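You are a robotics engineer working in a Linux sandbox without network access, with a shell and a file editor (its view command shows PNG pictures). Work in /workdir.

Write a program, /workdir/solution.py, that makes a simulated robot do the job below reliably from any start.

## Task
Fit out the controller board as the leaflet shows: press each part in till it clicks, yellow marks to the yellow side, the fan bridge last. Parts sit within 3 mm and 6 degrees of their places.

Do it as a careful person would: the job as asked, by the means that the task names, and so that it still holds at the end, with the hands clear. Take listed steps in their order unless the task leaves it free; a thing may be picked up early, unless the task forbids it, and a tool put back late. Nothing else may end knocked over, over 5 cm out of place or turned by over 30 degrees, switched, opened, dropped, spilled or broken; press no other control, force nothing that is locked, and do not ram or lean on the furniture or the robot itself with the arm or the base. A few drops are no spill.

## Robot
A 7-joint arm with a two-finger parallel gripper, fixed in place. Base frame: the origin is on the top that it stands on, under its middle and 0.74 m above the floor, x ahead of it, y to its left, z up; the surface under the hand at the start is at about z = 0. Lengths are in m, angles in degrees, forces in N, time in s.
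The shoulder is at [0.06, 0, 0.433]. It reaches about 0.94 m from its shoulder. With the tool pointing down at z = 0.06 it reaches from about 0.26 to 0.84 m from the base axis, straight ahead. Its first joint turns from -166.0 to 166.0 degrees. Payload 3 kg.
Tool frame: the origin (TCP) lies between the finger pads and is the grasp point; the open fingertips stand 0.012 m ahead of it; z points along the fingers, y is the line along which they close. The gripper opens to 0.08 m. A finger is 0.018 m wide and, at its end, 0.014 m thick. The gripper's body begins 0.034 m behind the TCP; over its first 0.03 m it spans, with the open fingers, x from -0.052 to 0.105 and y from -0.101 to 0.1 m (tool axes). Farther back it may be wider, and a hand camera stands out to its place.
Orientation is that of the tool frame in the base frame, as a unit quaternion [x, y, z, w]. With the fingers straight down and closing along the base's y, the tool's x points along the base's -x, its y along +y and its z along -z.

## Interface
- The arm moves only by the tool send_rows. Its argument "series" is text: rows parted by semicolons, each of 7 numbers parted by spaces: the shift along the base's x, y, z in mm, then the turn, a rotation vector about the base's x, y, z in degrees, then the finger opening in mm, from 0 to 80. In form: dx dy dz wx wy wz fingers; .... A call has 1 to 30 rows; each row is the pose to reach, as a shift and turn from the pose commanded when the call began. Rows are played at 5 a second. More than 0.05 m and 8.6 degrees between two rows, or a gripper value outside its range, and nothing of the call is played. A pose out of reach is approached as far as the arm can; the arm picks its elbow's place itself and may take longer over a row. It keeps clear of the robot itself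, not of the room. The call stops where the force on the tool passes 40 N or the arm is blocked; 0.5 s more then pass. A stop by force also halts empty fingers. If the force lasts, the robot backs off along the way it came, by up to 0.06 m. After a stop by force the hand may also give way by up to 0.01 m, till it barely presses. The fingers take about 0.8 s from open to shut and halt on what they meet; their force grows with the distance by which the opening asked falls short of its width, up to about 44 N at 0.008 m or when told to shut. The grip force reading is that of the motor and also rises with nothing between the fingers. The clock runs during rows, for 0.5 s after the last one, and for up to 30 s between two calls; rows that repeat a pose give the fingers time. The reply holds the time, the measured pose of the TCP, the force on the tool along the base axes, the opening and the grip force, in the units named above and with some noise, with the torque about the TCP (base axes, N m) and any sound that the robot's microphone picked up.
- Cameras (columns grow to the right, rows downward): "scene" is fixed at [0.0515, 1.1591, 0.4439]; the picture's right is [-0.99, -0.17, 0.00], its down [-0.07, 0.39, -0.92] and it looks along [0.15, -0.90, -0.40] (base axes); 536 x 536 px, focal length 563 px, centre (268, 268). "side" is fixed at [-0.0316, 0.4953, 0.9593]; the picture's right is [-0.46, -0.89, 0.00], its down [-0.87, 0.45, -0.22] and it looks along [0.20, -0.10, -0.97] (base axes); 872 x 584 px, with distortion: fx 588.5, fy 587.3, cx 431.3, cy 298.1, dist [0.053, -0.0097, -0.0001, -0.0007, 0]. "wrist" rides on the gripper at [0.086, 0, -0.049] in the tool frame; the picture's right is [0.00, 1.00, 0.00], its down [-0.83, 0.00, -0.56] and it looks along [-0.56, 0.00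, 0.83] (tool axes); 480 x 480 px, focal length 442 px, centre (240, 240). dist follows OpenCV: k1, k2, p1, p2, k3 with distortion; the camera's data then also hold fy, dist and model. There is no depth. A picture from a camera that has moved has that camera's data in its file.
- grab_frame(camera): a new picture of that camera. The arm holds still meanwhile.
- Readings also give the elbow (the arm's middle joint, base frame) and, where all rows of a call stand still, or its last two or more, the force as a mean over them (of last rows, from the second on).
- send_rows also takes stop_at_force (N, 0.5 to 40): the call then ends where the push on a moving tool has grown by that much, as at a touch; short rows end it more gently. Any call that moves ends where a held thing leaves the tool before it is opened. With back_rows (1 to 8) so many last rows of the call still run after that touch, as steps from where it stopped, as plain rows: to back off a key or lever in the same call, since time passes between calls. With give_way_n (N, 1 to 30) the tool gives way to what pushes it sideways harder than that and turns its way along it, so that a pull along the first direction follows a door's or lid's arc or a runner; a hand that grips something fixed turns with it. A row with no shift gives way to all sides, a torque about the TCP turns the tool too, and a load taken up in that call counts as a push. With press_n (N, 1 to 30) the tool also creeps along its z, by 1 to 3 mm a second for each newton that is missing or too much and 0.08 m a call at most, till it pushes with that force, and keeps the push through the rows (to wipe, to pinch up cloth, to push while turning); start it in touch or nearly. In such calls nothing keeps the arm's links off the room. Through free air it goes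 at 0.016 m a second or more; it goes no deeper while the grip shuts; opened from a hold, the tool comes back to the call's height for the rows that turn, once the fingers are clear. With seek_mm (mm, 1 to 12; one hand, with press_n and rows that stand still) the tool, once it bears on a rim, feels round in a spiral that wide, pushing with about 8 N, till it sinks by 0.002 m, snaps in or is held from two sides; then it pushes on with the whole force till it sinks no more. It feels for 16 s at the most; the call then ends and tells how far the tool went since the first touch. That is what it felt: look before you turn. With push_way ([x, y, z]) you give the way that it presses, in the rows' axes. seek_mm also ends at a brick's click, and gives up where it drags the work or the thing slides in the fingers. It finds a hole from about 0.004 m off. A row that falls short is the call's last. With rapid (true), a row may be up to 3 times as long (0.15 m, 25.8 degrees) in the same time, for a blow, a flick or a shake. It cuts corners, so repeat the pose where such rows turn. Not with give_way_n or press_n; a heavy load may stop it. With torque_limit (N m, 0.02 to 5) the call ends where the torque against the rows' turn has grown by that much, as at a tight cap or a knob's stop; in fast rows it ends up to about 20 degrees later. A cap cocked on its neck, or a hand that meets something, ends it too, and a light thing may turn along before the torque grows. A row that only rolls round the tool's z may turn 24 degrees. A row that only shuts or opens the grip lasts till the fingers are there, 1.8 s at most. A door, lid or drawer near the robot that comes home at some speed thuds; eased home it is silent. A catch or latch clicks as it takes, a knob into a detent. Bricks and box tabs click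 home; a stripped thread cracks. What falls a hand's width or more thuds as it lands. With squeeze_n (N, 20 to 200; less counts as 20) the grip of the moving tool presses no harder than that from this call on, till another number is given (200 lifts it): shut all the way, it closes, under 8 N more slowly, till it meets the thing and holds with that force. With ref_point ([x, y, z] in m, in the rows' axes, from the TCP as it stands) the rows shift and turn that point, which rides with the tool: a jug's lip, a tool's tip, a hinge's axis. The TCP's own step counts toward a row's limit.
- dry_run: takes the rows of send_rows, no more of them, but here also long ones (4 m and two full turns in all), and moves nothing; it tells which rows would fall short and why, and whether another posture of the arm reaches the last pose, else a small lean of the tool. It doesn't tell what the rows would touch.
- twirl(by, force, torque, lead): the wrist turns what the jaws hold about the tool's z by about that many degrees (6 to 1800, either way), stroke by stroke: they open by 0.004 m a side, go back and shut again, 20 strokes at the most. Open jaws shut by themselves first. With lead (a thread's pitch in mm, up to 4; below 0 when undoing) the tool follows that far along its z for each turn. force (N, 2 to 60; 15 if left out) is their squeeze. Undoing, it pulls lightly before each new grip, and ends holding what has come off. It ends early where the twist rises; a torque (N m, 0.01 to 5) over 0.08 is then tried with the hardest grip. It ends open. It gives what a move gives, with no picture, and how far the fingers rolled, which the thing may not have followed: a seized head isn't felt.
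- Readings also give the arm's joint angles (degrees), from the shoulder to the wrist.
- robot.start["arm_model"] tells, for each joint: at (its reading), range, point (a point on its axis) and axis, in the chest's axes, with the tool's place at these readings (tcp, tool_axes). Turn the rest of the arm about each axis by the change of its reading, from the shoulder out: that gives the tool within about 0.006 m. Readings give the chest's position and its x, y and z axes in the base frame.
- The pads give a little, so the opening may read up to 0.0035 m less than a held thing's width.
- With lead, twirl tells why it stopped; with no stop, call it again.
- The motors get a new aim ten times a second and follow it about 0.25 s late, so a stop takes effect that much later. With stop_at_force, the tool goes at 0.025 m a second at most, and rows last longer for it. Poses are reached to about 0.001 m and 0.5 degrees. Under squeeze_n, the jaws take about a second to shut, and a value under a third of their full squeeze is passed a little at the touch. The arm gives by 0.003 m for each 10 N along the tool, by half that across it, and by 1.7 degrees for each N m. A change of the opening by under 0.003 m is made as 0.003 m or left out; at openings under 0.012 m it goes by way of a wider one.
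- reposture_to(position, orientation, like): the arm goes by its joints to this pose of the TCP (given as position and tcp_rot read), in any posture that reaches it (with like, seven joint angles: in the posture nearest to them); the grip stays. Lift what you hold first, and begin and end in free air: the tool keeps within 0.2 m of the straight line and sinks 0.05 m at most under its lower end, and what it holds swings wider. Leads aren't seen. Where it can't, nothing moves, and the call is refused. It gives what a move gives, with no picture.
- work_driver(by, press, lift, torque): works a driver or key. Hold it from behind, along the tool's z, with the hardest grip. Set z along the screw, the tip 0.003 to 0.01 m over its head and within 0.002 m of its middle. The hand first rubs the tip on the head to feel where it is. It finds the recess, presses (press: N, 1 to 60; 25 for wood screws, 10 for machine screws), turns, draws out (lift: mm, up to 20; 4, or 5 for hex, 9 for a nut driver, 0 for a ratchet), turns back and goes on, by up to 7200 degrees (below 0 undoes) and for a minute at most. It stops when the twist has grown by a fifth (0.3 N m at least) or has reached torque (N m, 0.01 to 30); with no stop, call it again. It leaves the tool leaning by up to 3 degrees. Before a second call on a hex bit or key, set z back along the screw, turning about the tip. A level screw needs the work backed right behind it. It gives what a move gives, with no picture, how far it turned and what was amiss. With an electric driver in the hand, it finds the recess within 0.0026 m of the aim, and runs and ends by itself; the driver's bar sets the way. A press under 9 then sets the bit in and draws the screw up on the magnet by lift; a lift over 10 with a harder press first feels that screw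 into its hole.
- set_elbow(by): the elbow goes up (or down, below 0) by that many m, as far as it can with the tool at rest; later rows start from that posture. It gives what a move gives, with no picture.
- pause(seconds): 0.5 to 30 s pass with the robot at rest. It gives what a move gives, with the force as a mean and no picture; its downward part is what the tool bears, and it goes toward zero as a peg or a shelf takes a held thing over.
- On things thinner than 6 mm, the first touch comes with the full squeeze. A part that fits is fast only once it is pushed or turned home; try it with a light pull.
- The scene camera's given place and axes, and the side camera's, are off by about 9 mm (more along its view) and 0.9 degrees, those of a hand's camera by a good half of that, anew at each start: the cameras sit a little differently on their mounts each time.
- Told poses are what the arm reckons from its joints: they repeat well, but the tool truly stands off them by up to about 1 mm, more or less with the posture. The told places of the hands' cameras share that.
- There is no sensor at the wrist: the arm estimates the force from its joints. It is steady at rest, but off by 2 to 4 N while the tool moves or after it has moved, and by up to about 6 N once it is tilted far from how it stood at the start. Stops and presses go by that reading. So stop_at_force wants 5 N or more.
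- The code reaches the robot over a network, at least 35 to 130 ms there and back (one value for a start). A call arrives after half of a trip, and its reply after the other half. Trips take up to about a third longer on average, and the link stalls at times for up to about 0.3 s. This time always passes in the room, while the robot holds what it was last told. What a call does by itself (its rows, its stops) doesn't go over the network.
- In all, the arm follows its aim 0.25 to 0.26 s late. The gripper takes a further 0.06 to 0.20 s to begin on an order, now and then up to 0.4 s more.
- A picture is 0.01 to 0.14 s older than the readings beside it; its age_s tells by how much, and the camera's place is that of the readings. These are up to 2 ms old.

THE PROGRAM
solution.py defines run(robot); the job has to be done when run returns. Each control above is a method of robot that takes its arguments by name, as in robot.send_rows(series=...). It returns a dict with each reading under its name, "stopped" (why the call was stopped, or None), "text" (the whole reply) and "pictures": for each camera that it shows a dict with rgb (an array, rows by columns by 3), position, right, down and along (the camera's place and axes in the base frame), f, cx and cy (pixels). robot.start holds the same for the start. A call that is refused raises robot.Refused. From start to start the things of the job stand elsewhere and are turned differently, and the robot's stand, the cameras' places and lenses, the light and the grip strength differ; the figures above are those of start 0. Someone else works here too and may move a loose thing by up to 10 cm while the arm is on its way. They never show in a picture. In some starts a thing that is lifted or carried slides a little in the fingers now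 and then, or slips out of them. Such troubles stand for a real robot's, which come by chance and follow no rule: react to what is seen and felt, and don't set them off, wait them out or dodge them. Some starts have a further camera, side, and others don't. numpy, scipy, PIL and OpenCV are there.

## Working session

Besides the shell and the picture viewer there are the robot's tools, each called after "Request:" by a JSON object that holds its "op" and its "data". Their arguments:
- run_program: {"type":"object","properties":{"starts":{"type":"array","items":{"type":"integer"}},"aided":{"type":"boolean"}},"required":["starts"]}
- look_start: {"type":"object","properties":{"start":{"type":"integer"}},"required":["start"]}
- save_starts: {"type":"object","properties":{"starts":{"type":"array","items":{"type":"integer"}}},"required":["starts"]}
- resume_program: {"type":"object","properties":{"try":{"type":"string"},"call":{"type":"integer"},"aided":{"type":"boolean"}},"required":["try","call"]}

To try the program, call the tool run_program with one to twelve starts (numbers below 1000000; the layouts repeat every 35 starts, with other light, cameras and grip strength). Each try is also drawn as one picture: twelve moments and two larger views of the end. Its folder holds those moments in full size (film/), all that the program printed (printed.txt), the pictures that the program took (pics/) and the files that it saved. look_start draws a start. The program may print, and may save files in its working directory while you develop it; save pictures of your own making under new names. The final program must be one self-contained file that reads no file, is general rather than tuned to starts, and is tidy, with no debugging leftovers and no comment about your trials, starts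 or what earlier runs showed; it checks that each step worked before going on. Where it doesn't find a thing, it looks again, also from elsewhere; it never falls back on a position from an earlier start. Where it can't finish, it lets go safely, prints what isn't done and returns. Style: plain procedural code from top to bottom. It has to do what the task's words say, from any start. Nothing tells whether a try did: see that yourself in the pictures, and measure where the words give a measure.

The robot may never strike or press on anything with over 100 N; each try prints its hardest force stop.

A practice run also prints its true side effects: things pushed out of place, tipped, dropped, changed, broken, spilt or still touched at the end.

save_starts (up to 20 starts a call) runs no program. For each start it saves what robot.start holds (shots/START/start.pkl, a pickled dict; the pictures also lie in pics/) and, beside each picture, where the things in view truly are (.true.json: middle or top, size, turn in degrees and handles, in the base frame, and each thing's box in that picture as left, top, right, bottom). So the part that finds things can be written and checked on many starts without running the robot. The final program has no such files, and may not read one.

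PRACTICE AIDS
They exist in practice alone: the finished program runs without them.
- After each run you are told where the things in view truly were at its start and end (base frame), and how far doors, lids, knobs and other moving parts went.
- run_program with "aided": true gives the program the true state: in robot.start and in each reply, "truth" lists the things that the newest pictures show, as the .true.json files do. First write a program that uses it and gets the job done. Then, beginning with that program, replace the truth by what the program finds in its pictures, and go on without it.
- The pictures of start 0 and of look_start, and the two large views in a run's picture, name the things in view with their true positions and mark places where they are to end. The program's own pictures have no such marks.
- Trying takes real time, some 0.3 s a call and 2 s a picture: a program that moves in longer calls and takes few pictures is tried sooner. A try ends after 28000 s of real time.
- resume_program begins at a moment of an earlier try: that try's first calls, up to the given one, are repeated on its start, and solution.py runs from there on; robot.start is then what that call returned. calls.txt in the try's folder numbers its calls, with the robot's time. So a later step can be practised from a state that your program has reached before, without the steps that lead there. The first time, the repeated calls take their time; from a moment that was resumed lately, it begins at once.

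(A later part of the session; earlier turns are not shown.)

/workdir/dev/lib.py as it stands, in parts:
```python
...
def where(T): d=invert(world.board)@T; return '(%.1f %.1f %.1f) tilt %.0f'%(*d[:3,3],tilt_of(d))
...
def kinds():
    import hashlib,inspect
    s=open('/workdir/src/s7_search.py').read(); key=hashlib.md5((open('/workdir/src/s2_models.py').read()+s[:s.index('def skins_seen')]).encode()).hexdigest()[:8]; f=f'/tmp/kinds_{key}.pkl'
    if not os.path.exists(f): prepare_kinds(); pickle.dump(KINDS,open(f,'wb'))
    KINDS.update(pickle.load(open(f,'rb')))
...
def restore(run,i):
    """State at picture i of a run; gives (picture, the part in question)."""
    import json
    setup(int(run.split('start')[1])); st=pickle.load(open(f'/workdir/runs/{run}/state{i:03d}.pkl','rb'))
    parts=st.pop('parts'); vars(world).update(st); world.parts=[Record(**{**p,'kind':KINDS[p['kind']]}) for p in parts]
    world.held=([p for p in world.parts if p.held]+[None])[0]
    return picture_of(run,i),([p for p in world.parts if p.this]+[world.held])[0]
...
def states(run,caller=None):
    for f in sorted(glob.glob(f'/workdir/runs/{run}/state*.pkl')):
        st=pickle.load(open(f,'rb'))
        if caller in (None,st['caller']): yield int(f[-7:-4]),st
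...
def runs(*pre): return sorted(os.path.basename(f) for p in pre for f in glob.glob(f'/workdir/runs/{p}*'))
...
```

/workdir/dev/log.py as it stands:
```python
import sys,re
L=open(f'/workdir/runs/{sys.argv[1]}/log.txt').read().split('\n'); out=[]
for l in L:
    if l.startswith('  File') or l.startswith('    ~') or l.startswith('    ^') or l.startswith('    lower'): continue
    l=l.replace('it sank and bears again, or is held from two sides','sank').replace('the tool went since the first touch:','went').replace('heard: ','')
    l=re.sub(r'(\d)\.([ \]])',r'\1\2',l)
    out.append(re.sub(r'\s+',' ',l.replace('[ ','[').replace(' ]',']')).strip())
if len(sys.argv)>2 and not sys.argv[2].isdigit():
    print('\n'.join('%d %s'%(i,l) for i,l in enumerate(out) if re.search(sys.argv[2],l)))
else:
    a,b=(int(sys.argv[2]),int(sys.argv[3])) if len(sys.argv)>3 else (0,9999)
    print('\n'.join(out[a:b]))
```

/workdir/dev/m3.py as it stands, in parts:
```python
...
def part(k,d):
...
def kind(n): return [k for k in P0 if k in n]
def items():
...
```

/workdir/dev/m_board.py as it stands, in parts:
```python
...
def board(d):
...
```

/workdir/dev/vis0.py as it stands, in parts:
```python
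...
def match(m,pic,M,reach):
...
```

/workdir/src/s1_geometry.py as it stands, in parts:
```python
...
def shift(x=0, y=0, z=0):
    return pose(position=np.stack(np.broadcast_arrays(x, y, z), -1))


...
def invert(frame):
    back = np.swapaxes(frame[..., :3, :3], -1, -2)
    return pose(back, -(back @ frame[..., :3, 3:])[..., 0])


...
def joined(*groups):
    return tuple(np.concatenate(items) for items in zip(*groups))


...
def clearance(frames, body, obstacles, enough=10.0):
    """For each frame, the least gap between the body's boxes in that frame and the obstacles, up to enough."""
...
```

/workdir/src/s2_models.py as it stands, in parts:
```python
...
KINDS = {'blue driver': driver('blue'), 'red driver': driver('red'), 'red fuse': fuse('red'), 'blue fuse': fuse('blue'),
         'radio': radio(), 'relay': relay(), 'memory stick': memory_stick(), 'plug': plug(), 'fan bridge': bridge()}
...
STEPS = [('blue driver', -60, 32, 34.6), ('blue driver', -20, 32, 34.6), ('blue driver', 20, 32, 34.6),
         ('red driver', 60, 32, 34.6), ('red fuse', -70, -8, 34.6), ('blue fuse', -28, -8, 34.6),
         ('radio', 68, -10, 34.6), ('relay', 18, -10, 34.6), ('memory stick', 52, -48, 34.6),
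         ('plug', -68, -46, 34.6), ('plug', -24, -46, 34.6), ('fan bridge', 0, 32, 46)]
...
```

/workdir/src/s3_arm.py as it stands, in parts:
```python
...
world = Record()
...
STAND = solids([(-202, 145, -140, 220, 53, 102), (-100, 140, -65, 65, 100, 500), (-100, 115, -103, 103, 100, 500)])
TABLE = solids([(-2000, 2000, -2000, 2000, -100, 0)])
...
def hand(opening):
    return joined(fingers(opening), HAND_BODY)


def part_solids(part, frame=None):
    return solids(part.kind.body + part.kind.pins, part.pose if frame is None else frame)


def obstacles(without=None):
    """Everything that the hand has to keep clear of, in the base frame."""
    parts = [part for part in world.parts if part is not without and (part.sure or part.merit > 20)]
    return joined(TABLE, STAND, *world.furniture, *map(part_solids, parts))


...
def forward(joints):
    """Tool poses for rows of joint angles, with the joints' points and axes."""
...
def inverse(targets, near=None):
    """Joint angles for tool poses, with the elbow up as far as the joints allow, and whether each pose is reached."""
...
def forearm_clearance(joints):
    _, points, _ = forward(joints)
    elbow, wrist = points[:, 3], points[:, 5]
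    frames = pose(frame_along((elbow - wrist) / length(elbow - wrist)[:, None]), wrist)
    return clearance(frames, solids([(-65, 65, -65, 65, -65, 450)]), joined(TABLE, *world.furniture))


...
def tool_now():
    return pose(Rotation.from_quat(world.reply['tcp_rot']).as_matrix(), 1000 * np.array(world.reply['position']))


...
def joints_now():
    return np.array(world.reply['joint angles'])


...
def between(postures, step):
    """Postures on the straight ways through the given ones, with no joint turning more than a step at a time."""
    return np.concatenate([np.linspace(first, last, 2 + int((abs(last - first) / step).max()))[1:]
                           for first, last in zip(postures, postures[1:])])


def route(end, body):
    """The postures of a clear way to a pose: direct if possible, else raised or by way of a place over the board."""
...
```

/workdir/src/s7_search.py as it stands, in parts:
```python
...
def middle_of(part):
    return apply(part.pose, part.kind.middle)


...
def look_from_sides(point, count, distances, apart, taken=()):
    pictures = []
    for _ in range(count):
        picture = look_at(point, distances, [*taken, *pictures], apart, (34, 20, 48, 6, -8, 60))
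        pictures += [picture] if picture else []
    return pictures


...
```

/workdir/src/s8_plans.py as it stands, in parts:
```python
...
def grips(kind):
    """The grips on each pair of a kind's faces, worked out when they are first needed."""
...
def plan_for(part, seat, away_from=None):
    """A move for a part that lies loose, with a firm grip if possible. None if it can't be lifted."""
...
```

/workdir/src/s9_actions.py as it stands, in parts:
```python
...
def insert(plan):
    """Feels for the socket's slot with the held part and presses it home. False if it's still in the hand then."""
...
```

View /workdir/pics/a.png

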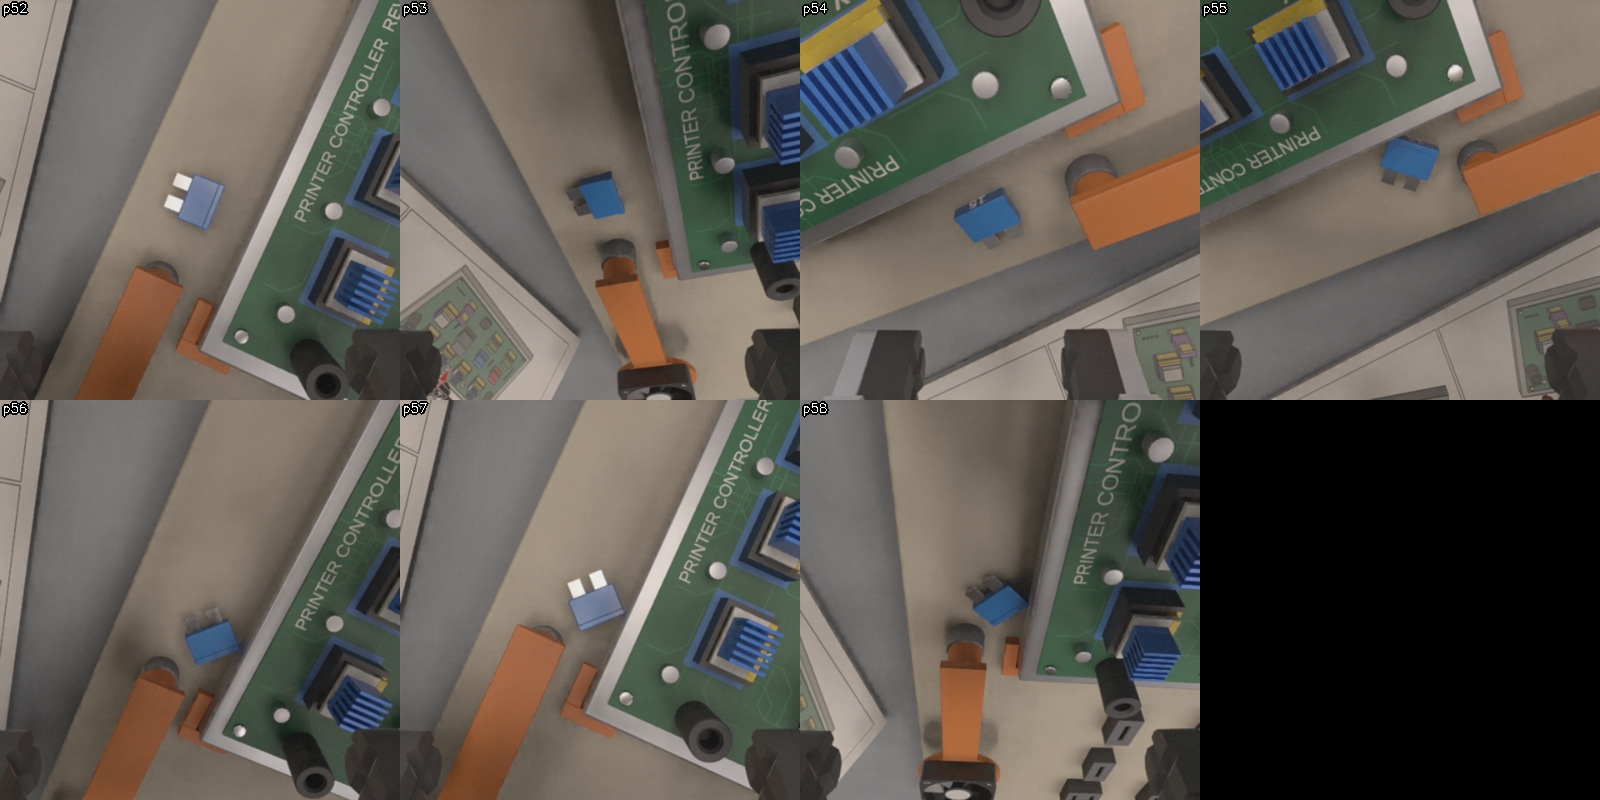

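```bash
cd /workdir; export OMP_NUM_THREADS=1; python - <<'E'
import sys; sys.path.insert(0,'dev')
from lib import *
kinds()
std={k:{round(g.width,1) for g in grips(v)} for k,v in KINDS.items()}
print(std)
for run in runs('034','035','038'):
    if run=='035_start66': continue
    L=open(f'runs/{run}/log.txt').read().split('\n'); 
    for i,l in enumerate(L):
        if l.startswith('plan'): name=re.match(r'plan (.*?) (seat|stand|lay|slot) ',l)[1]; pl=l
        m=re.match(r'  grip (\S+) of (\S+)',l)
        if m and min(abs(float(m[2])-w) for w in std[name])>0.05:
            nxt=[x for x in L[i+1:i+4] if x.startswith('!')]
            print(run,pl[:48],m[1],m[2],nxt[:1])
    last=list(states(run))[-3:]
    for i,st in last[-1:]:
        bad=[(t['name'],t['centre'],t['tilt']) for t in st['truth'] if t['centre'][2]>0.035 and t['tilt']>1 and 'leaflet' not in t['name']]
        if bad: print('   TILTED',run,bad)
E
grep -c "no plan" runs/03[458]*/log.txt | grep -v ":0"; grep -h "wedged" runs/038*/log.txt;  grep -c "wedged" runs/038*/log.txt | grep -v ":0"
```

```text
{'blue driver': {np.float64(10.6), np.float64(14.0), np.float64(15.2), np.float64(20.2), np.float64(22.0)}, 'red driver': {np.float64(10.6), np.float64(14.0), np.float64(15.2), np.float64(20.2), np.float64(22.0)}, 'red fuse': {np.float64(19.3), np.float64(19.0), np.float64(5.0)}, 'blue fuse': {np.float64(19.3), np.float64(19.0), np.float64(5.0)}, 'radio': {np.float64(15.8), np.float64(15.6), np.float64(19.6), np.float64(21.8), np.float64(24.8)}, 'relay': {np.float64(15.6), np.float64(29.2), np.float64(23.0)}, 'memory stick': {np.float64(16.8), np.float64(8.0), np.float64(35.0)}, 'plug': {np.float64(20.8), np.float64(20.6), np.float64(13.0)}, 'fan bridge': {np.float64(40.0), np.int64(18)}}
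034_start37 plan red fuse lay w26 o36 c14.1 pick -0 place +0 21.0 25.8 []
   TILTED 034_start37 [('orange fan bridge', [0.273, 0.471, 0.065], 2)]
034_start43 plan red fuse lay w23 o33 c19.1 pick -3 place -3 12.4 23.3 ['! dropped [p50 t45]']
034_start43 plan blue fuse lay w23 o33 c49.8 pick +0 place + 12.6 23.3 []
034_start50 plan blue fuse lay w26 o36 c24.1 pick +0 place + 12.0 26.0 []
034_start52 plan red driver lay w25 o35 c14.2 pick -18 place 23.7 25.0 []
   TILTED 034_start53 [('orange fan bridge', [0.524, 0.141, 0.067], 3)]
034_start56 plan blue fuse lay w26 o36 c14.7 pick -0 place + 17.8 25.8 []
   TILTED 034_start57 [('red blade fuse', [0.55, 0.217, 0.045], 180)]
035_start60 plan red fuse lay w25 o35 c15.3 pick -9 place -9 20.5 24.7 []
035_start89 plan red driver lay w29 o39 c23.2 pick +25 place 25.3 29.3 []
   TILTED 038_start73 [('blue stepper driver', [0.539, 0.153, 0.042], 7)]
038_start74 plan red fuse lay w27 o32 c23.1 pick -0 place +0 23.8 27.0 []
   TILTED 038_start74 [('orange fan bridge', [0.222, 0.52, 0.066], 3)]
038_start77 plan blue fuse lay w26 o36 c21.0 pick -0 place + 0.0 25.8 ['! no grip [-0.1 -0.   0.7] [p54 t50]']
038_start79 plan red fuse lay w27 o37 c16.4 pick -0 place +0 21.4 27.0 []
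038_start81 plan red fuse lay w27 o37 c15.5 pick +0 place +0 21.5 26.6 []
   TILTED 038_start99 [('orange fan bridge', [0.282, -0.453, 0.064], 6)]
runs/034_start37/log.txt:2
runs/034_start54/log.txt:16
runs/035_start66/log.txt:15
runs/038_start77/log.txt:15
runs/038_start99/log.txt:1
! wedged -15.9 [0.0, 2.7, -6.3] [p73 t72]
! wedged -14.0 [0.4, 2.8, -7.3] [p73 t72]
! wedged -12.0 [-0.4, 2.9, -4.3] [p73 t72]
! wedged -7.2 [-1.9, 4.7, 0.3] [p73 t72]
! wedged -14.2 [0.4, 1.5, -0.6] [p85 t99]
! wedged -14.2 [1.1, 0.7, -0.9] [p72 t69]
runs/038_start241/log.txt:4
runs/038_start73/log.txt:1
runs/038_start96/log.txt:1
```

```bash
cd /workdir; export OMP_NUM_THREADS=1; for s in 241 92 71 73 74 75 79 81 86 96 99; do python dev/odd.py 038_start$s | grep -v refused | cut -c1-150; done
```

```text
== 038_start241
 bdr:l bdr:u bdr:S bdr:l bdr:u 
 bdr:S bdr:l bdr:u bdr:S rdr:u rdr:S rfu:S bfu:l bfu:sl bfu:S ra:S 
    151 ! no route [p67 t69]
    152 ! no route [p67 t69]
    153 ! no route [p67 t69]
    154 ! no route [p67 t69]
    155 ! no route [p67 t69]
    156 ! no route [p67 t69]
    157 ! no route [p67 t69]
    158 ! no route [p67 t69]
    159 ! no route [p67 t69]
    160 ! no route [p67 t69]
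    161 ! look around [p67 t69]
 re:S 
    168 ! wedged -15.9 [0.0, 2.7, -6.3] [p73 t72]
    170 ! wedged -14.0 [0.4, 2.8, -7.3] [p73 t72]
    172 ! wedged -12.0 [-0.4, 2.9, -4.3] [p73 t72]
    174 ! wedged -7.2 [-1.9, 4.7, 0.3] [p73 t72]
 mst:S pl:u 
 pl:S pl:u pl:S fbr:S
== 038_start92
 bdr:l bdr:u bdr:S 
    31 > in row 1: the held thing left the tool [2 -2 0]
    32 ! dropped [p19 t12]
 bdr:S bdr:u bdr:S bdr:l bdr:u bdr:S rdr:l 
    90 > in row 6: the force on the tool passed its limit at 40 N (the readings are from af [0 -1
    91 ! no grip [-0.6 -0.6 7.7] [p46 t44]
 rdr:l rdr:u rdr:S rfu:l rfu:sl rfu:S bfu:l bfu:sl bfu:S ra:S 
    167 grip 22.0 of 19.6 
    168 ! no grip [0.3 0.1 -0.1] [p83 t86]
 ra:S re:u re:S mst:S pl:u pl:S pl:l pl:u 
 pl:S fbr:S
== 038_start71
 bdr:l bdr:u bdr:S bdr:u 
 bdr:S bdr:l bdr:u bdr:S rdr:u rdr:S rfu:l rfu:sl rfu:S bfu:l 
    124 grip 12.5 of 19.3 
 bfu:sl bfu:S ra:S re:u 
 re:S mst:S pl:u pl:S pl:u 
 pl:S fbr:S
== 038_start73
 bdr:u 
    22 > in row 4: the held thing left the tool [0 3 -0]
    23 ! dropped [p13 t14]
    24 ! no route [p13 t14]
 bdr:u bdr:S bdr:u bdr:S 
    60 > in row 2: the held thing left the tool [1 2 -1]
    61 > thing left the tool [-1 2 0]
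    62 ! no press [p30 t39]
 bdr:l bdr:u bdr:S rdr:u rdr:S rfu:l rfu:sl rfu:S bfu:l bfu:sl bfu:S ra:S 
    162 ! look around [p75 t89]
 re:S mst:S 
    183 ! wedged -14.2 [0.4, 1.5, -0.6] [p85 t99]
 pl:u pl:S pl:S fbr:S
== 038_start74
 bdr:l bdr:u 
 bdr:S bdr:l 
    42 > in row 6: the force on the tool passed its limit at 40 N (the readings are from af [1 -1
    43 ! no grip [0.7 0.4 2.7] [p23 t17]
 bdr:l 
    47 > in row 1: the force on the tool passed its limit at 40 N (the readings are from af [0 -1
 bdr:u 
 bdr:S bdr:l bdr:u bdr:S rdr:u 
    96 ! no route [p48 t44]
    97 ! replan stand w19 o0 c8.6 pick -34 place +55 at (-150.0 -87.2 19.4) tilt 14 [p48 t44]
 rdr:S rfu:l rfu:l rfu:sl 
 rfu:S bfu:l bfu:sl 
    150 ! no route [p73 t71]
 bfu:S ra:S re:u re:S mst:S pl:l pl:u 
 pl:S pl:l pl:u 
 pl:S fbr:S
== 038_start75
 bdr:u bdr:S bdr:l bdr:u bdr:S bdr:u bdr:S rdr:l rdr:u rdr:S rfu:l rfu:sl rfu:S bfu:l bfu:sl bfu:S ra:S 
    144 check [4.0, -3.6, -4.1, 180.0] [p70 t68]
 ra:S re:u re:S mst:S pl:l pl:u 
 pl:S pl:l pl:u pl:S fbr:S
== 038_start79
 bdr:l bdr:u bdr:S bdr:l bdr:u bdr:S bdr:l bdr:u bdr:S rdr:u rdr:S rfu:l 
    106 grip 21.4 of 27.0 
 rfu:sl rfu:S bfu:l bfu:sl bfu:S ra:S re:u re:S mst:S pl:u 
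    193 ! look around [p85 t91]
 pl:l pl:u pl:S pl:u pl:u pl:S fbr:S
== 038_start81
 bdr:u bdr:S bdr:l bdr:u bdr:S bdr:u bdr:S rdr:l rdr:u rdr:S rfu:l 
    102 grip 21.5 of 26.6 
 rfu:sl rfu:S bfu:l bfu:sl bfu:S ra:S 
    153 sought to [0.1 1.9 1.1] of 6.0 clicks 0 width 18.8
 re:l re:u 
    170 ! look around [p83 t88]
    173 ! look around [p88 t88]
 re:S mst:S pl:u pl:S pl:S fbr:S
== 038_start86
 bdr:u bdr:S bdr:l bdr:u 
    42 ! no route [p23 t15]
 bdr:S bdr:u bdr:S rdr:u rdr:S rfu:l rfu:sl rfu:S bfu:l 
    120 grip 11.7 of 19.3 
 bfu:sl 
    126 ! no route [p61 t57]
 bfu:S ra:S re:u re:S mst:S pl:l pl:u 
 pl:S pl:l pl:u 
 pl:S fbr:S
== 038_start96
 bdr:u bdr:S bdr:l bdr:u bdr:S bdr:l bdr:u bdr:S rdr:u rdr:S rfu:l rfu:sl rfu:S bfu:l bfu:sl bfu:S ra:S 
    150 ! wedged -14.2 [1.1, 0.7, -0.9] [p72 t69]
 re:u 
 re:S mst:S pl:l pl:u pl:S pl:u pl:S fbr:S 
    233 check [-2.1, -2.4, -0.0, 0.0] [p105 t108]

== 038_start99
 bdr:u bdr:S bdr:l bdr:u 
 bdr:S bdr:l bdr:u bdr:S rdr:S rfu:l rfu:sl rfu:S bfu:l bfu:sl 
    130 ! no route [p60 t56]
    131 ! replan slot w18 o0 c5.3 pick +57 place -33 at (-255.0 -48.7 21.8) tilt 0 [p60 t56]
    132 ! no route [p60 t56]
    133 ! replan slot w18 o0 c5.8 pick +57 place -33 at (-155.0 -48.6 21.8) tilt 0 [p60 t56]
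    134 ! no route [p60 t56]
    135 ! replan back [p60 t56]
 bfu:sl 
    141 ! no route [p63 t59]
    142 ! replan slot w18 o0 c6.9 pick +54 place -36 at (-255.0 -61.4 21.8) tilt 0 [p63 t59]
    143 ! no route [p63 t59]
    144 ! replan slot w18 o0 c7.5 pick +54 place -36 at (-205.0 -61.4 21.8) tilt 0 [p63 t59]
    145 ! no route [p63 t59]
 bfu:S 
    160 ! no route [p69 t65]
 ra:S 
    164 grip 0.0 of 15.6 r
    165 ! no grip [-0.5 0.3 0.2] [p71 t68]
    166 ! look around [p73 t68]
 ra:S re:u 
    189 ! no route [p83 t76]
    190 ! replan stand w22 o0 c3.9 pick -27 place +59 at (246.0 58.5 19.5) tilt 4 [p83 t76]
    191 ! no route [p83 t76]
    192 ! replan stand w22 o0 c4.6 pick -27 place +61 at (270.0 94.3 19.4) tilt 2 [p83 t76]
    193 ! no route [p83 t76]
    194 ! replan back [p83 t76]
 re:u re:S mst:S pl:u pl:S pl:l pl:u 
 pl:S 
    269 ! no plan for fan bridge (-186.4 165.6 23.4) tilt 180 in the way relay [p116 t113]
 fbr:l fbr:S 
    278 ! no route [p122 t117]
```

```bash
cd /workdir; export OMP_NUM_THREADS=1; python dev/log.py 038_start241 138 182 | cut -c1-170; python dev/log.py 038_start99 120 166 | cut -c1-200;  python dev/log.py 038_start99 183 200 | cut -c1-200; python dev/log.py 038_start99 262 290 | cut -c1-200
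```

```text
pressed to -0.2 clicks 1
seen radio (217.9 71.7 17.3) tilt 0 merit 463.0 0.22 [p65 t64]
plan radio seat w16 o26 c5.6 pick +0 place +0 at (68.0 -10.0 34.6) tilt 0 t=758 [p65 t66]
check moved [0.5 -0 0.1] 1.0 [523 520 404 348 311] [0.2 0.19 0.14 0.15 0.16] [p66 t66]
grip 15.0 of 15.6 room 11.7 off [-0.3 0.1 0.3]
in hand [-0 0.2 -0] [-0.1 0 0.1] q 0.11 [p67 t67]
board [-0.6 0.1 -0.1] [0 0.1 0.1] q 0.23
> in row 10: sank went [-0.0008, -0.0007, -0.0059] | snap [-3 3 4]
sought to [0.3 -0.1 -1.2] of 6.0 clicks 1 width 15.0
> in row 8: the force on the tool changed by as much as was asked [-1 3 3]
touch at 0.2
> in row 10: the force on the tool changed by as much as was asked [-1 4 4]
pressed to -0.0 clicks 1
! no route [p67 t69]
! no route [p67 t69]
! no route [p67 t69]
! no route [p67 t69]
! no route [p67 t69]
! no route [p67 t69]
! no route [p67 t69]
! no route [p67 t69]
! no route [p67 t69]
! no route [p67 t69]
! look around [p67 t69]
holder q 0.04
seen relay (192.9 20.0 18.5) tilt 0 merit 214.0 0.24 [p72 t69]
plan relay seat w23 o33 c2.8 pick -0 place +0 at (18.0 -10.0 34.6) tilt 0 t=859 [p72 t71]
check moved [1.1 0.8 1.1] 1.0 [494 585 511 494 370] [0.21 0.24 0.21 0.21 0.16] [p73 t71]
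grip 22.5 of 23.0 room 12.9 off [0.3 0 -0]
> in row 3: the force on the tool changed by as much as was asked [0 2 1]
! wedged -15.9 [0.0, 2.7, -6.3] [p73 t72]
> in row 3: the force on the tool changed by as much as was asked [-1 2 0]
! wedged -14.0 [0.4, 2.8, -7.3] [p73 t72]
> in row 3: the force on the tool changed by as much as was asked [-0 3 0]
! wedged -12.0 [-0.4, 2.9, -4.3] [p73 t72]
> in row 2: the force on the tool changed by as much as was asked [-1 4 2]
! wedged -7.2 [-1.9, 4.7, 0.3] [p73 t72]
in hand [-0.1 0.3 -0.2] [-0.1 0.3 0] q 0.13 [p74 t72]
board [-0.8 -0.1 -0.1] [-0.1 0.2 0.2] q 0.21
> in row 10: sank went [0.0009, -0.0015, -0.0071] | snap [-3 3 2]
sought to [-0.1 1.7 -1.3] of 7.2 clicks 1 width 22.5
> in row 9: the force on the tool changed by as much as was asked [-4 3 1]
touch at 0.3
> in row 10: the force on the tool changed by as much as was asked [-3 2 2]
pressed to 0.9 clicks 1
seen blue fuse (-35.8 108.2 14.4) tilt 90 merit 324.0 0.46 [p56 t50]
plan blue fuse lay w19 o29 c9.6 pick -0 place +0 at (270.0 91.0 14.5) tilt 90 t=666 [p56 t52]
check moved [-0 -0.1 0] 0.0 [395 395 254 213 275] [0.24 0.24 0.16 0.1 0.13] [p57 t52]
grip 17.8 of 19.0 room 2.0 off [0.3 0.4 0.6]
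> in row 10: the force on the tool changed by as much as was asked [-4 0 1]
seen blue fuse (270.1 91.9 14.5) tilt 90 merit 286.0 0.34 [p59 t53]
plan blue fuse slot w19 o29 c17.5 pick +57 place -33 at (-205.0 -48.6 21.8) tilt 0 t=710 [p59 t55]
check moved [0.1 -0 -0] 1.0 [544 544 310 514 300] [0.45 0.45 0.26 0.38 0.16] [p60 t55]
grip 18.1 of 19.0 room 1.1 off [-1 -0.4 -0.6]
! no route [p60 t56]
! replan slot w18 o0 c5.3 pick +57 place -33 at (-255.0 -48.7 21.8) tilt 0 [p60 t56]
! no route [p60 t56]
! replan slot w18 o0 c5.8 pick +57 place -33 at (-155.0 -48.6 21.8) tilt 0 [p60 t56]
! no route [p60 t56]
! replan back [p60 t56]
> in row 12: the force on the tool changed by as much as was asked [-0 -1 -1]
seen blue fuse (270.1 91.7 14.5) tilt 90 merit 281.0 0.36 [p62 t56]
plan blue fuse slot w19 o29 c19.0 pick +54 place -36 at (-255.0 -1.4 21.8) tilt 0 t=750 [p62 t58]
check moved [-0.2 0.2 -0] 1.0 [549 552 329 262 545] [0.47 0.47 0.26 0.2 0.48] [p63 t58]
grip 18.1 of 19.0 room 0.4 off [-1.1 0.1 -0.4]
! no route [p63 t59]
! replan slot w18 o0 c6.9 pick +54 place -36 at (-255.0 -61.4 21.8) tilt 0 [p63 t59]
! no route [p63 t59]
! replan slot w18 o0 c7.5 pick +54 place -36 at (-205.0 -61.4 21.8) tilt 0 [p63 t59]
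! no route [p63 t59]
in hand [0.2 -0.5 0.2] [0.2 0.5 0] q 0.37 [p64 t59]
dipped at 1.0 to 0.6
seen blue fuse (-204.6 -62.1 21.7) tilt 0 merit 90.0 0.24 [p66 t60]
plan blue fuse seat w5 o15 c4.0 pick +0 place +0 at (-28.0 -8.0 34.6) tilt 0 t=802 [p66 t62]
check moved [-0.1 -0 -0] 1.0 [194 194 161 126 120] [0.27 0.27 0.23 0.19 0.2] [p67 t62]
grip 4.3 of 5.0 room 9.6 off [0.2 -0.1 0.1]
in hand [-0 0 -0] [0 0 0] q 0.09 [p68 t63]
board [0.8 0.2 0.1] [-0.2 0 0.1] q 0.36
> in row 10: sank went [-0.0002, 0.0003, -0.0052] | snap [-2 -0 0]
sought to [0.2 -0.5 -0.6] of 6.6 clicks 1 width 4.3
> in row 8: the force on the tool changed by as much as was asked [-2 -1 -1]
touch at 1.1
> in row 11: the force on the tool changed by as much as was asked [-2 -1 2]
pressed to 0.7 clicks 1
! no route [p69 t65]
seen radio (332.5 46.6 6.1) tilt 0 merit 145.0 0.22 [p70 t65]
plan radio seat w16 o26 c11.7 pick -9 place -9 at (68.0 -10.0 34.6) tilt 0 t=865 [p70 t67]
check moved [1.2 -0.5 -0.5] 1.0 [200 376 230 184 191] [0.18 0.28 0.19 0.18 0.18] [p71 t67]
grip 0.0 of 15.6 room 12.2 off [-0.5 0.3 0.2]
! no grip [-0.5 0.3 0.2] [p71 t68]
> in row 10: the force on the tool changed by as much as was asked [-4 0 2]
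pressed to 0.3 clicks 1
seen relay (249.6 58.1 19.8) tilt 90 merit 636.0 0.33 [p82 t73]
plan relay stand w23 o33 c8.8 pick -27 place +59 at (258.0 82.5 19.5) tilt 4 t=997 [p82 t75]
check moved [-0 0.5 -0.4] 1.0 [912 911 902 550 884] [0.45 0.45 0.44 0.15 0.44] [p83 t75]
grip 22.4 of 23.0 room 2.9 off [-0.3 -0.2 0.2]
! no route [p83 t76]
! replan stand w22 o0 c3.9 pick -27 place +59 at (246.0 58.5 19.5) tilt 4 [p83 t76]
! no route [p83 t76]
! replan stand w22 o0 c4.6 pick -27 place +61 at (270.0 94.3 19.4) tilt 2 [p83 t76]
! no route [p83 t76]
! replan back [p83 t76]
> in row 12: the force on the tool changed by as much as was asked [-3 -1 -2]
seen relay (249.9 57.9 19.8) tilt 90 merit 573.0 0.37 [p85 t76]
plan relay stand w23 o33 c9.0 pick -27 place +59 at (234.1 58.5 19.5) tilt 4 t=1051 [p85 t78]
check moved [0.1 -0.2 -0.1] 1.0 [870 842 731 870 485] [0.45 0.42 0.33 0.45 0.13] [p86 t78]
grip 22.1 of 23.0 room 4.8 off [-0.2 0.3 -0.2]
> in row 10: sank went [-0.0008, 0.0004, -0.0061] | snap [-3 1 -0]
sought to [0.4 -0.6 0.3] of 6.8 clicks 1 width 20.3
> in row 9: the force on the tool changed by as much as was asked [-2 -0 -2]
touch at 1.4
> in row 11: the force on the tool changed by as much as was asked [-2 -0 2]
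pressed to 1.2 clicks 1
seen fan bridge (-186.4 165.6 23.4) tilt 180 merit 2524.0 0.4 [p116 t111]
! no plan for fan bridge (-186.4 165.6 23.4) tilt 180 in the way relay [p116 t113]
plan fan bridge lay w40 o50 c11.1 pick -12 place +62 at (206.3 51.5 37.7) tilt 106 t=1471 [p118 t113]
check moved [0 0.2 -0.3] 0.0 [2572 2628 2629 2219 2363] [0.27 0.27 0.26 0.21 0.23] [p119 t113]
grip 38.9 of 40.0 room 1.9 off [0.4 -0.1 0.2]
> in row 9: the force on the tool changed by as much as was asked [-2 -0 -2]
seen fan bridge (207.3 51.4 37.7) tilt 106 merit 1617.0 0.32 [p121 t114]
plan fan bridge seat w40 o50 c15.6 pick +64 place -42 at (0.0 32.0 46.0) tilt 0 t=1503 [p121 t116]
check moved [0.5 0.7 0.2] 0.0 [1881 1896 1846 1676 1655] [0.35 0.35 0.35 0.32 0.33] [p122 t116]
grip 39.4 of 40.0 room 23.5 off [0.2 -0.1 0.2]
! no route [p122 t117]
in hand [0.1 0 0.2] [-0.1 -0.2 0.1] q 0.26 [p123 t117]
board [-0.7 0.3 -0.1] [0.1 0.2 0.2] q 0.15
> in row 10: sank went [0.0013, 0.0008, -0.0084] | snap [-5 -0 -2]
sought to [-0.4 0.3 1] of 8.0 clicks 1 width 39.4
> in row 9: the force on the tool changed by as much as was asked [-2 -0 -2]
touch at 1.1
> in row 10: the force on the tool changed by as much as was asked [-3 2 4]
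pressed to 1.0 clicks 1
> in row 9: the force on the tool changed by as much as was asked [-2 -1 -0]
touch at 1.7
> in row 10: the force on the tool changed by as much as was asked [-3 1 2]
```

```bash
cd /workdir; export OMP_NUM_THREADS=1; cat > dev/t40.py <<'E'
from lib import *
kinds()
def route_dbg(end, body):
    start, ends = tool_now(), np.array([joints_now(), inverse(end[None])[0][0]])
    blocks = obstacles(world.held)
    print('start',start[:3,3].round(),ends[0].round(),'end',end[:3,3].round(),ends[1].round())
    for rise, inward in ((0, 0), (30, 0), (60, 0), (80, 0.4), (130, 0.3), (150, 0.7), (220, 1)):
        stops = np.array([start, end])
        stops[:, :3, 3] += inward * (world.board - stops)[:, :3, 3] * [1, 1, 0] + [0, 0, rise]
        stops[:, 2, 3] = np.minimum(stops[:, 2, 3], max(start[2, 3], end[2, 3], 300))
        raised = inverse(stops, ends)[0]
        for used in ([1], [0], [0, 1]) if rise else [[]]:
            postures = np.vstack([ends[0], raised[used], ends[1]])
            joints = between(postures, 2)
            tools = forward(joints)[0]
            dip = min(start[2, 3], end[2, 3], 120) - tools[:, 2, 3].min()
            c=clearance(tools, body, blocks); f=forearm_clearance(joints); i=c.argmin()
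            who=[n for n,b in [('table',TABLE),('stand',STAND),('board',world.furniture[0]),('leaf',world.furniture[1]),('room',world.furniture[2]),('cloth',world.furniture[3])]+[(p.kind.name,part_solids(p)) for p in world.parts if p is not world.held] if len(b[0]) and clearance(tools[i:i+1],body,b)[0]<0]
            print(rise,used,'hand %.0f at %d/%d'%(c.min(),i,len(c)),who,'fore %.0f'%f.min(),'dip %.0f'%dip)
def set_tool(T,j=None):
    j=inverse(T[None],joints_now()[None])[0][0]
    world.reply=dict(world.reply,position=list(T[:3,3]/1000),tcp_rot=list(Rotation.from_matrix(T[:3,:3]).as_quat())); world.reply['joint angles']=list(j)
if __name__=='__main__':
    restore('038_start241',67); part=world.held; part.seated=True; world.held=None; part.pose=world.board@shift(*STEPS[6][1:])
    set_tool(shift(z=20)@tool_now())
    rel=[p for p in world.parts if p.kind.name=='relay']; print([(where(p.pose),p.merit) for p in rel])
    import lib
    def travel(t,o): 
        r=route(t,hand(80)); print('route',r is not None)
        if r is None: route_dbg(t,hand(80)); raise SystemExit
        return False
    lib.travel=travel
    lib.look_from_sides(middle_of(rel[0]),1,(150,180,220),35)
E
python dev/t40.py
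```

```text
[('(373.9 249.4 12.0) tilt 73', np.float64(268.1166015625)), ('(193.4 20.0 23.0) tilt 0', np.float64(151.338203125)), ('(398.7 208.7 11.9) tilt 28', np.float64(140.85436369441516))]
route False
start [448. 192.  84.] [ 26.  30.   0. 145.  -1.   5. -17.] end [ 431. -240.   76.] [-37.  39.   0. 120.  16.  53.  10.]
0 [] hand -44 at 21/32 ['leaf'] fore -41 dip 9
30 [1] hand -44 at 21/35 ['leaf'] fore -23 dip 0
30 [0] hand -45 at 24/35 ['leaf'] fore -35 dip 0
30 [0, 1] hand -40 at 24/38 ['leaf'] fore -16 dip 0
60 [1] hand -39 at 26/37 ['leaf'] fore -7 dip 0
60 [0] hand -43 at 27/38 ['leaf'] fore -27 dip 0
60 [0, 1] hand -50 at 24/43 ['leaf'] fore 8 dip 0
80 [1] hand -34 at 30/35 ['leaf'] fore 8 dip 0
80 [0] hand -48 at 29/40 ['leaf'] fore -26 dip 0
80 [0, 1] hand -34 at 35/40 ['leaf'] fore 8 dip 0
130 [1] hand -29 at 34/41 ['leaf'] fore 10 dip 0
130 [0] hand -42 at 33/44 ['leaf'] fore -13 dip 0
130 [0, 1] hand -29 at 42/49 ['leaf'] fore 10 dip 0
150 [1] hand -50 at 37/46 ['leaf'] fore 8 dip 0
150 [0] hand -46 at 36/46 ['leaf'] fore -10 dip 0
150 [0, 1] hand -50 at 50/59 ['leaf'] fore 8 dip 0
220 [1] hand -63 at 54/63 ['leaf'] fore 1 dip 0
220 [0] hand -54 at 41/51 ['leaf'] fore 0 dip 0
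220 [0, 1] hand -63 at 71/80 ['leaf'] fore 1 dip 0
```

```bash
cd /workdir; export OMP_NUM_THREADS=1; cat > dev/t41.py <<'E'
from t40 import *
import lib
run,i=sys.argv[1],int(sys.argv[2])
_,part=restore(run,i); seat=[s[1:] for s in STEPS if s[0]==part.kind.name][0]
plan=plan_for(part,seat); print(plan.purpose,where(plan.goal), 'leaflet',(invert(world.board)@world.leaflet)[:2,3])
print('hover joints',joints_now())
set_tool(shift(z=18)@plan.pick); world.held=part; part.in_hand=invert(plan.grip)
body=joined(hand(plan.width),part_solids(part,part.in_hand))
print(route(shift(z=18)@plan.place,body) is not None)
route_dbg(shift(z=18)@plan.place,body)
E
python dev/t41.py 038_start99 60;  python dev/t41.py 038_start99 83
```

```text
slot (-205.0 -48.6 21.8) tilt 0 leaflet [-70.62 189.89]
hover joints [-107.4   43.2    0.3  125.6   24.    67.4    5.5]
False
start [  40. -314.   45.] [-106.   45.    0.  128.   26.   64.    4.] end [ 475. -551.   52.] [ -60.   65.    1.   74.   38.   57. -130.]
0 [] hand -35 at 17/68 ['table', 'board', 'leaf'] fore -93 dip 23
30 [1] hand -89 at 27/71 ['table', 'leaf'] fore -89 dip 12
30 [0] hand -88 at 29/71 ['table', 'leaf'] fore -81 dip 5
30 [0, 1] hand -85 at 29/74 ['leaf'] fore -73 dip -7
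60 [1] hand -87 at 26/72 ['table', 'leaf'] fore -83 dip 6
60 [0] hand -82 at 32/75 ['leaf'] fore -64 dip -5
60 [0, 1] hand -76 at 31/79 ['leaf'] fore -49 dip -7
80 [1] hand -63 at 30/85 ['leaf'] fore -59 dip 0
80 [0] hand -48 at 18/79 ['leaf'] fore -21 dip -7
80 [0, 1] hand -39 at 4/96 ['leaf'] fore -18 dip -7
130 [1] hand -65 at 28/82 ['leaf'] fore -55 dip -0
130 [0] hand -50 at 23/83 ['leaf'] fore -1 dip -7
130 [0, 1] hand -35 at 24/97 ['leaf'] fore -1 dip -7
150 [1] hand -47 at 12/94 ['leaf'] fore -37 dip -1
150 [0] hand -46 at 4/88 ['leaf'] fore -24 dip -7
150 [0, 1] hand -46 at 4/113 ['leaf'] fore -24 dip -7
220 [1] hand -48 at 23/98 ['leaf'] fore -21 dip -2
220 [0] hand -58 at 4/97 ['leaf'] fore -30 dip -7
220 [0, 1] hand -58 at 4/127 ['leaf'] fore -30 dip -7
stand (246.1 94.5 19.5) tilt 4 leaflet [-70.62 189.89]
hover joints [-20.8  41.9 -23.3 163.4  40.5 -14.2  76.7]
False
start [ 105. -287.   47.] [-38.  46.  -8. 157.  59. -22.  56.] end [  57. -328.   58.] [-109.   43.    1.  130.   39.   64.    6.]
0 [] hand -34 at 20/44 ['table', 'board', 'plug'] fore 10 dip 60
30 [1] hand -23 at 18/48 ['table', 'board', 'plug'] fore 10 dip 49
30 [0] hand -20 at 40/55 ['table', 'board', 'plug'] fore 10 dip 45
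30 [0, 1] hand -16 at 30/59 ['table', 'board'] fore 10 dip 33
60 [1] hand -19 at 23/52 ['table', 'board', 'plug'] fore 10 dip 40
60 [0] hand -20 at 40/62 ['table', 'board', 'plug'] fore 10 dip 33
60 [0, 1] hand -3 at 36/68 ['board'] fore 10 dip 8
80 [1] hand -27 at 46/54 ['leaf'] fore 2 dip 37
80 [0] hand -10 at 61/82 ['table', 'board', 'leaf', 'plug'] fore 10 dip 20
80 [0, 1] hand -38 at 64/83 ['leaf'] fore 2 dip -1
130 [1] hand -13 at 45/59 ['leaf'] fore 10 dip 26
130 [0] hand -13 at 72/102 ['board', 'leaf', 'plug'] fore 10 dip 17
130 [0, 1] hand -15 at 80/108 ['leaf'] fore 10 dip -2
150 [1] hand -36 at 52/60 ['leaf'] fore -4 dip 25
150 [0] hand -35 at 80/96 ['leaf'] fore -1 dip -1
150 [0, 1] hand -36 at 88/96 ['leaf'] fore -4 dip -1
220 [1] hand -47 at 57/65 ['leaf'] fore -7 dip 20
220 [0] hand -30 at 72/95 ['leaf'] fore -10 dip 0
220 [0, 1] hand -47 at 88/96 ['leaf'] fore -7 dip 0
```

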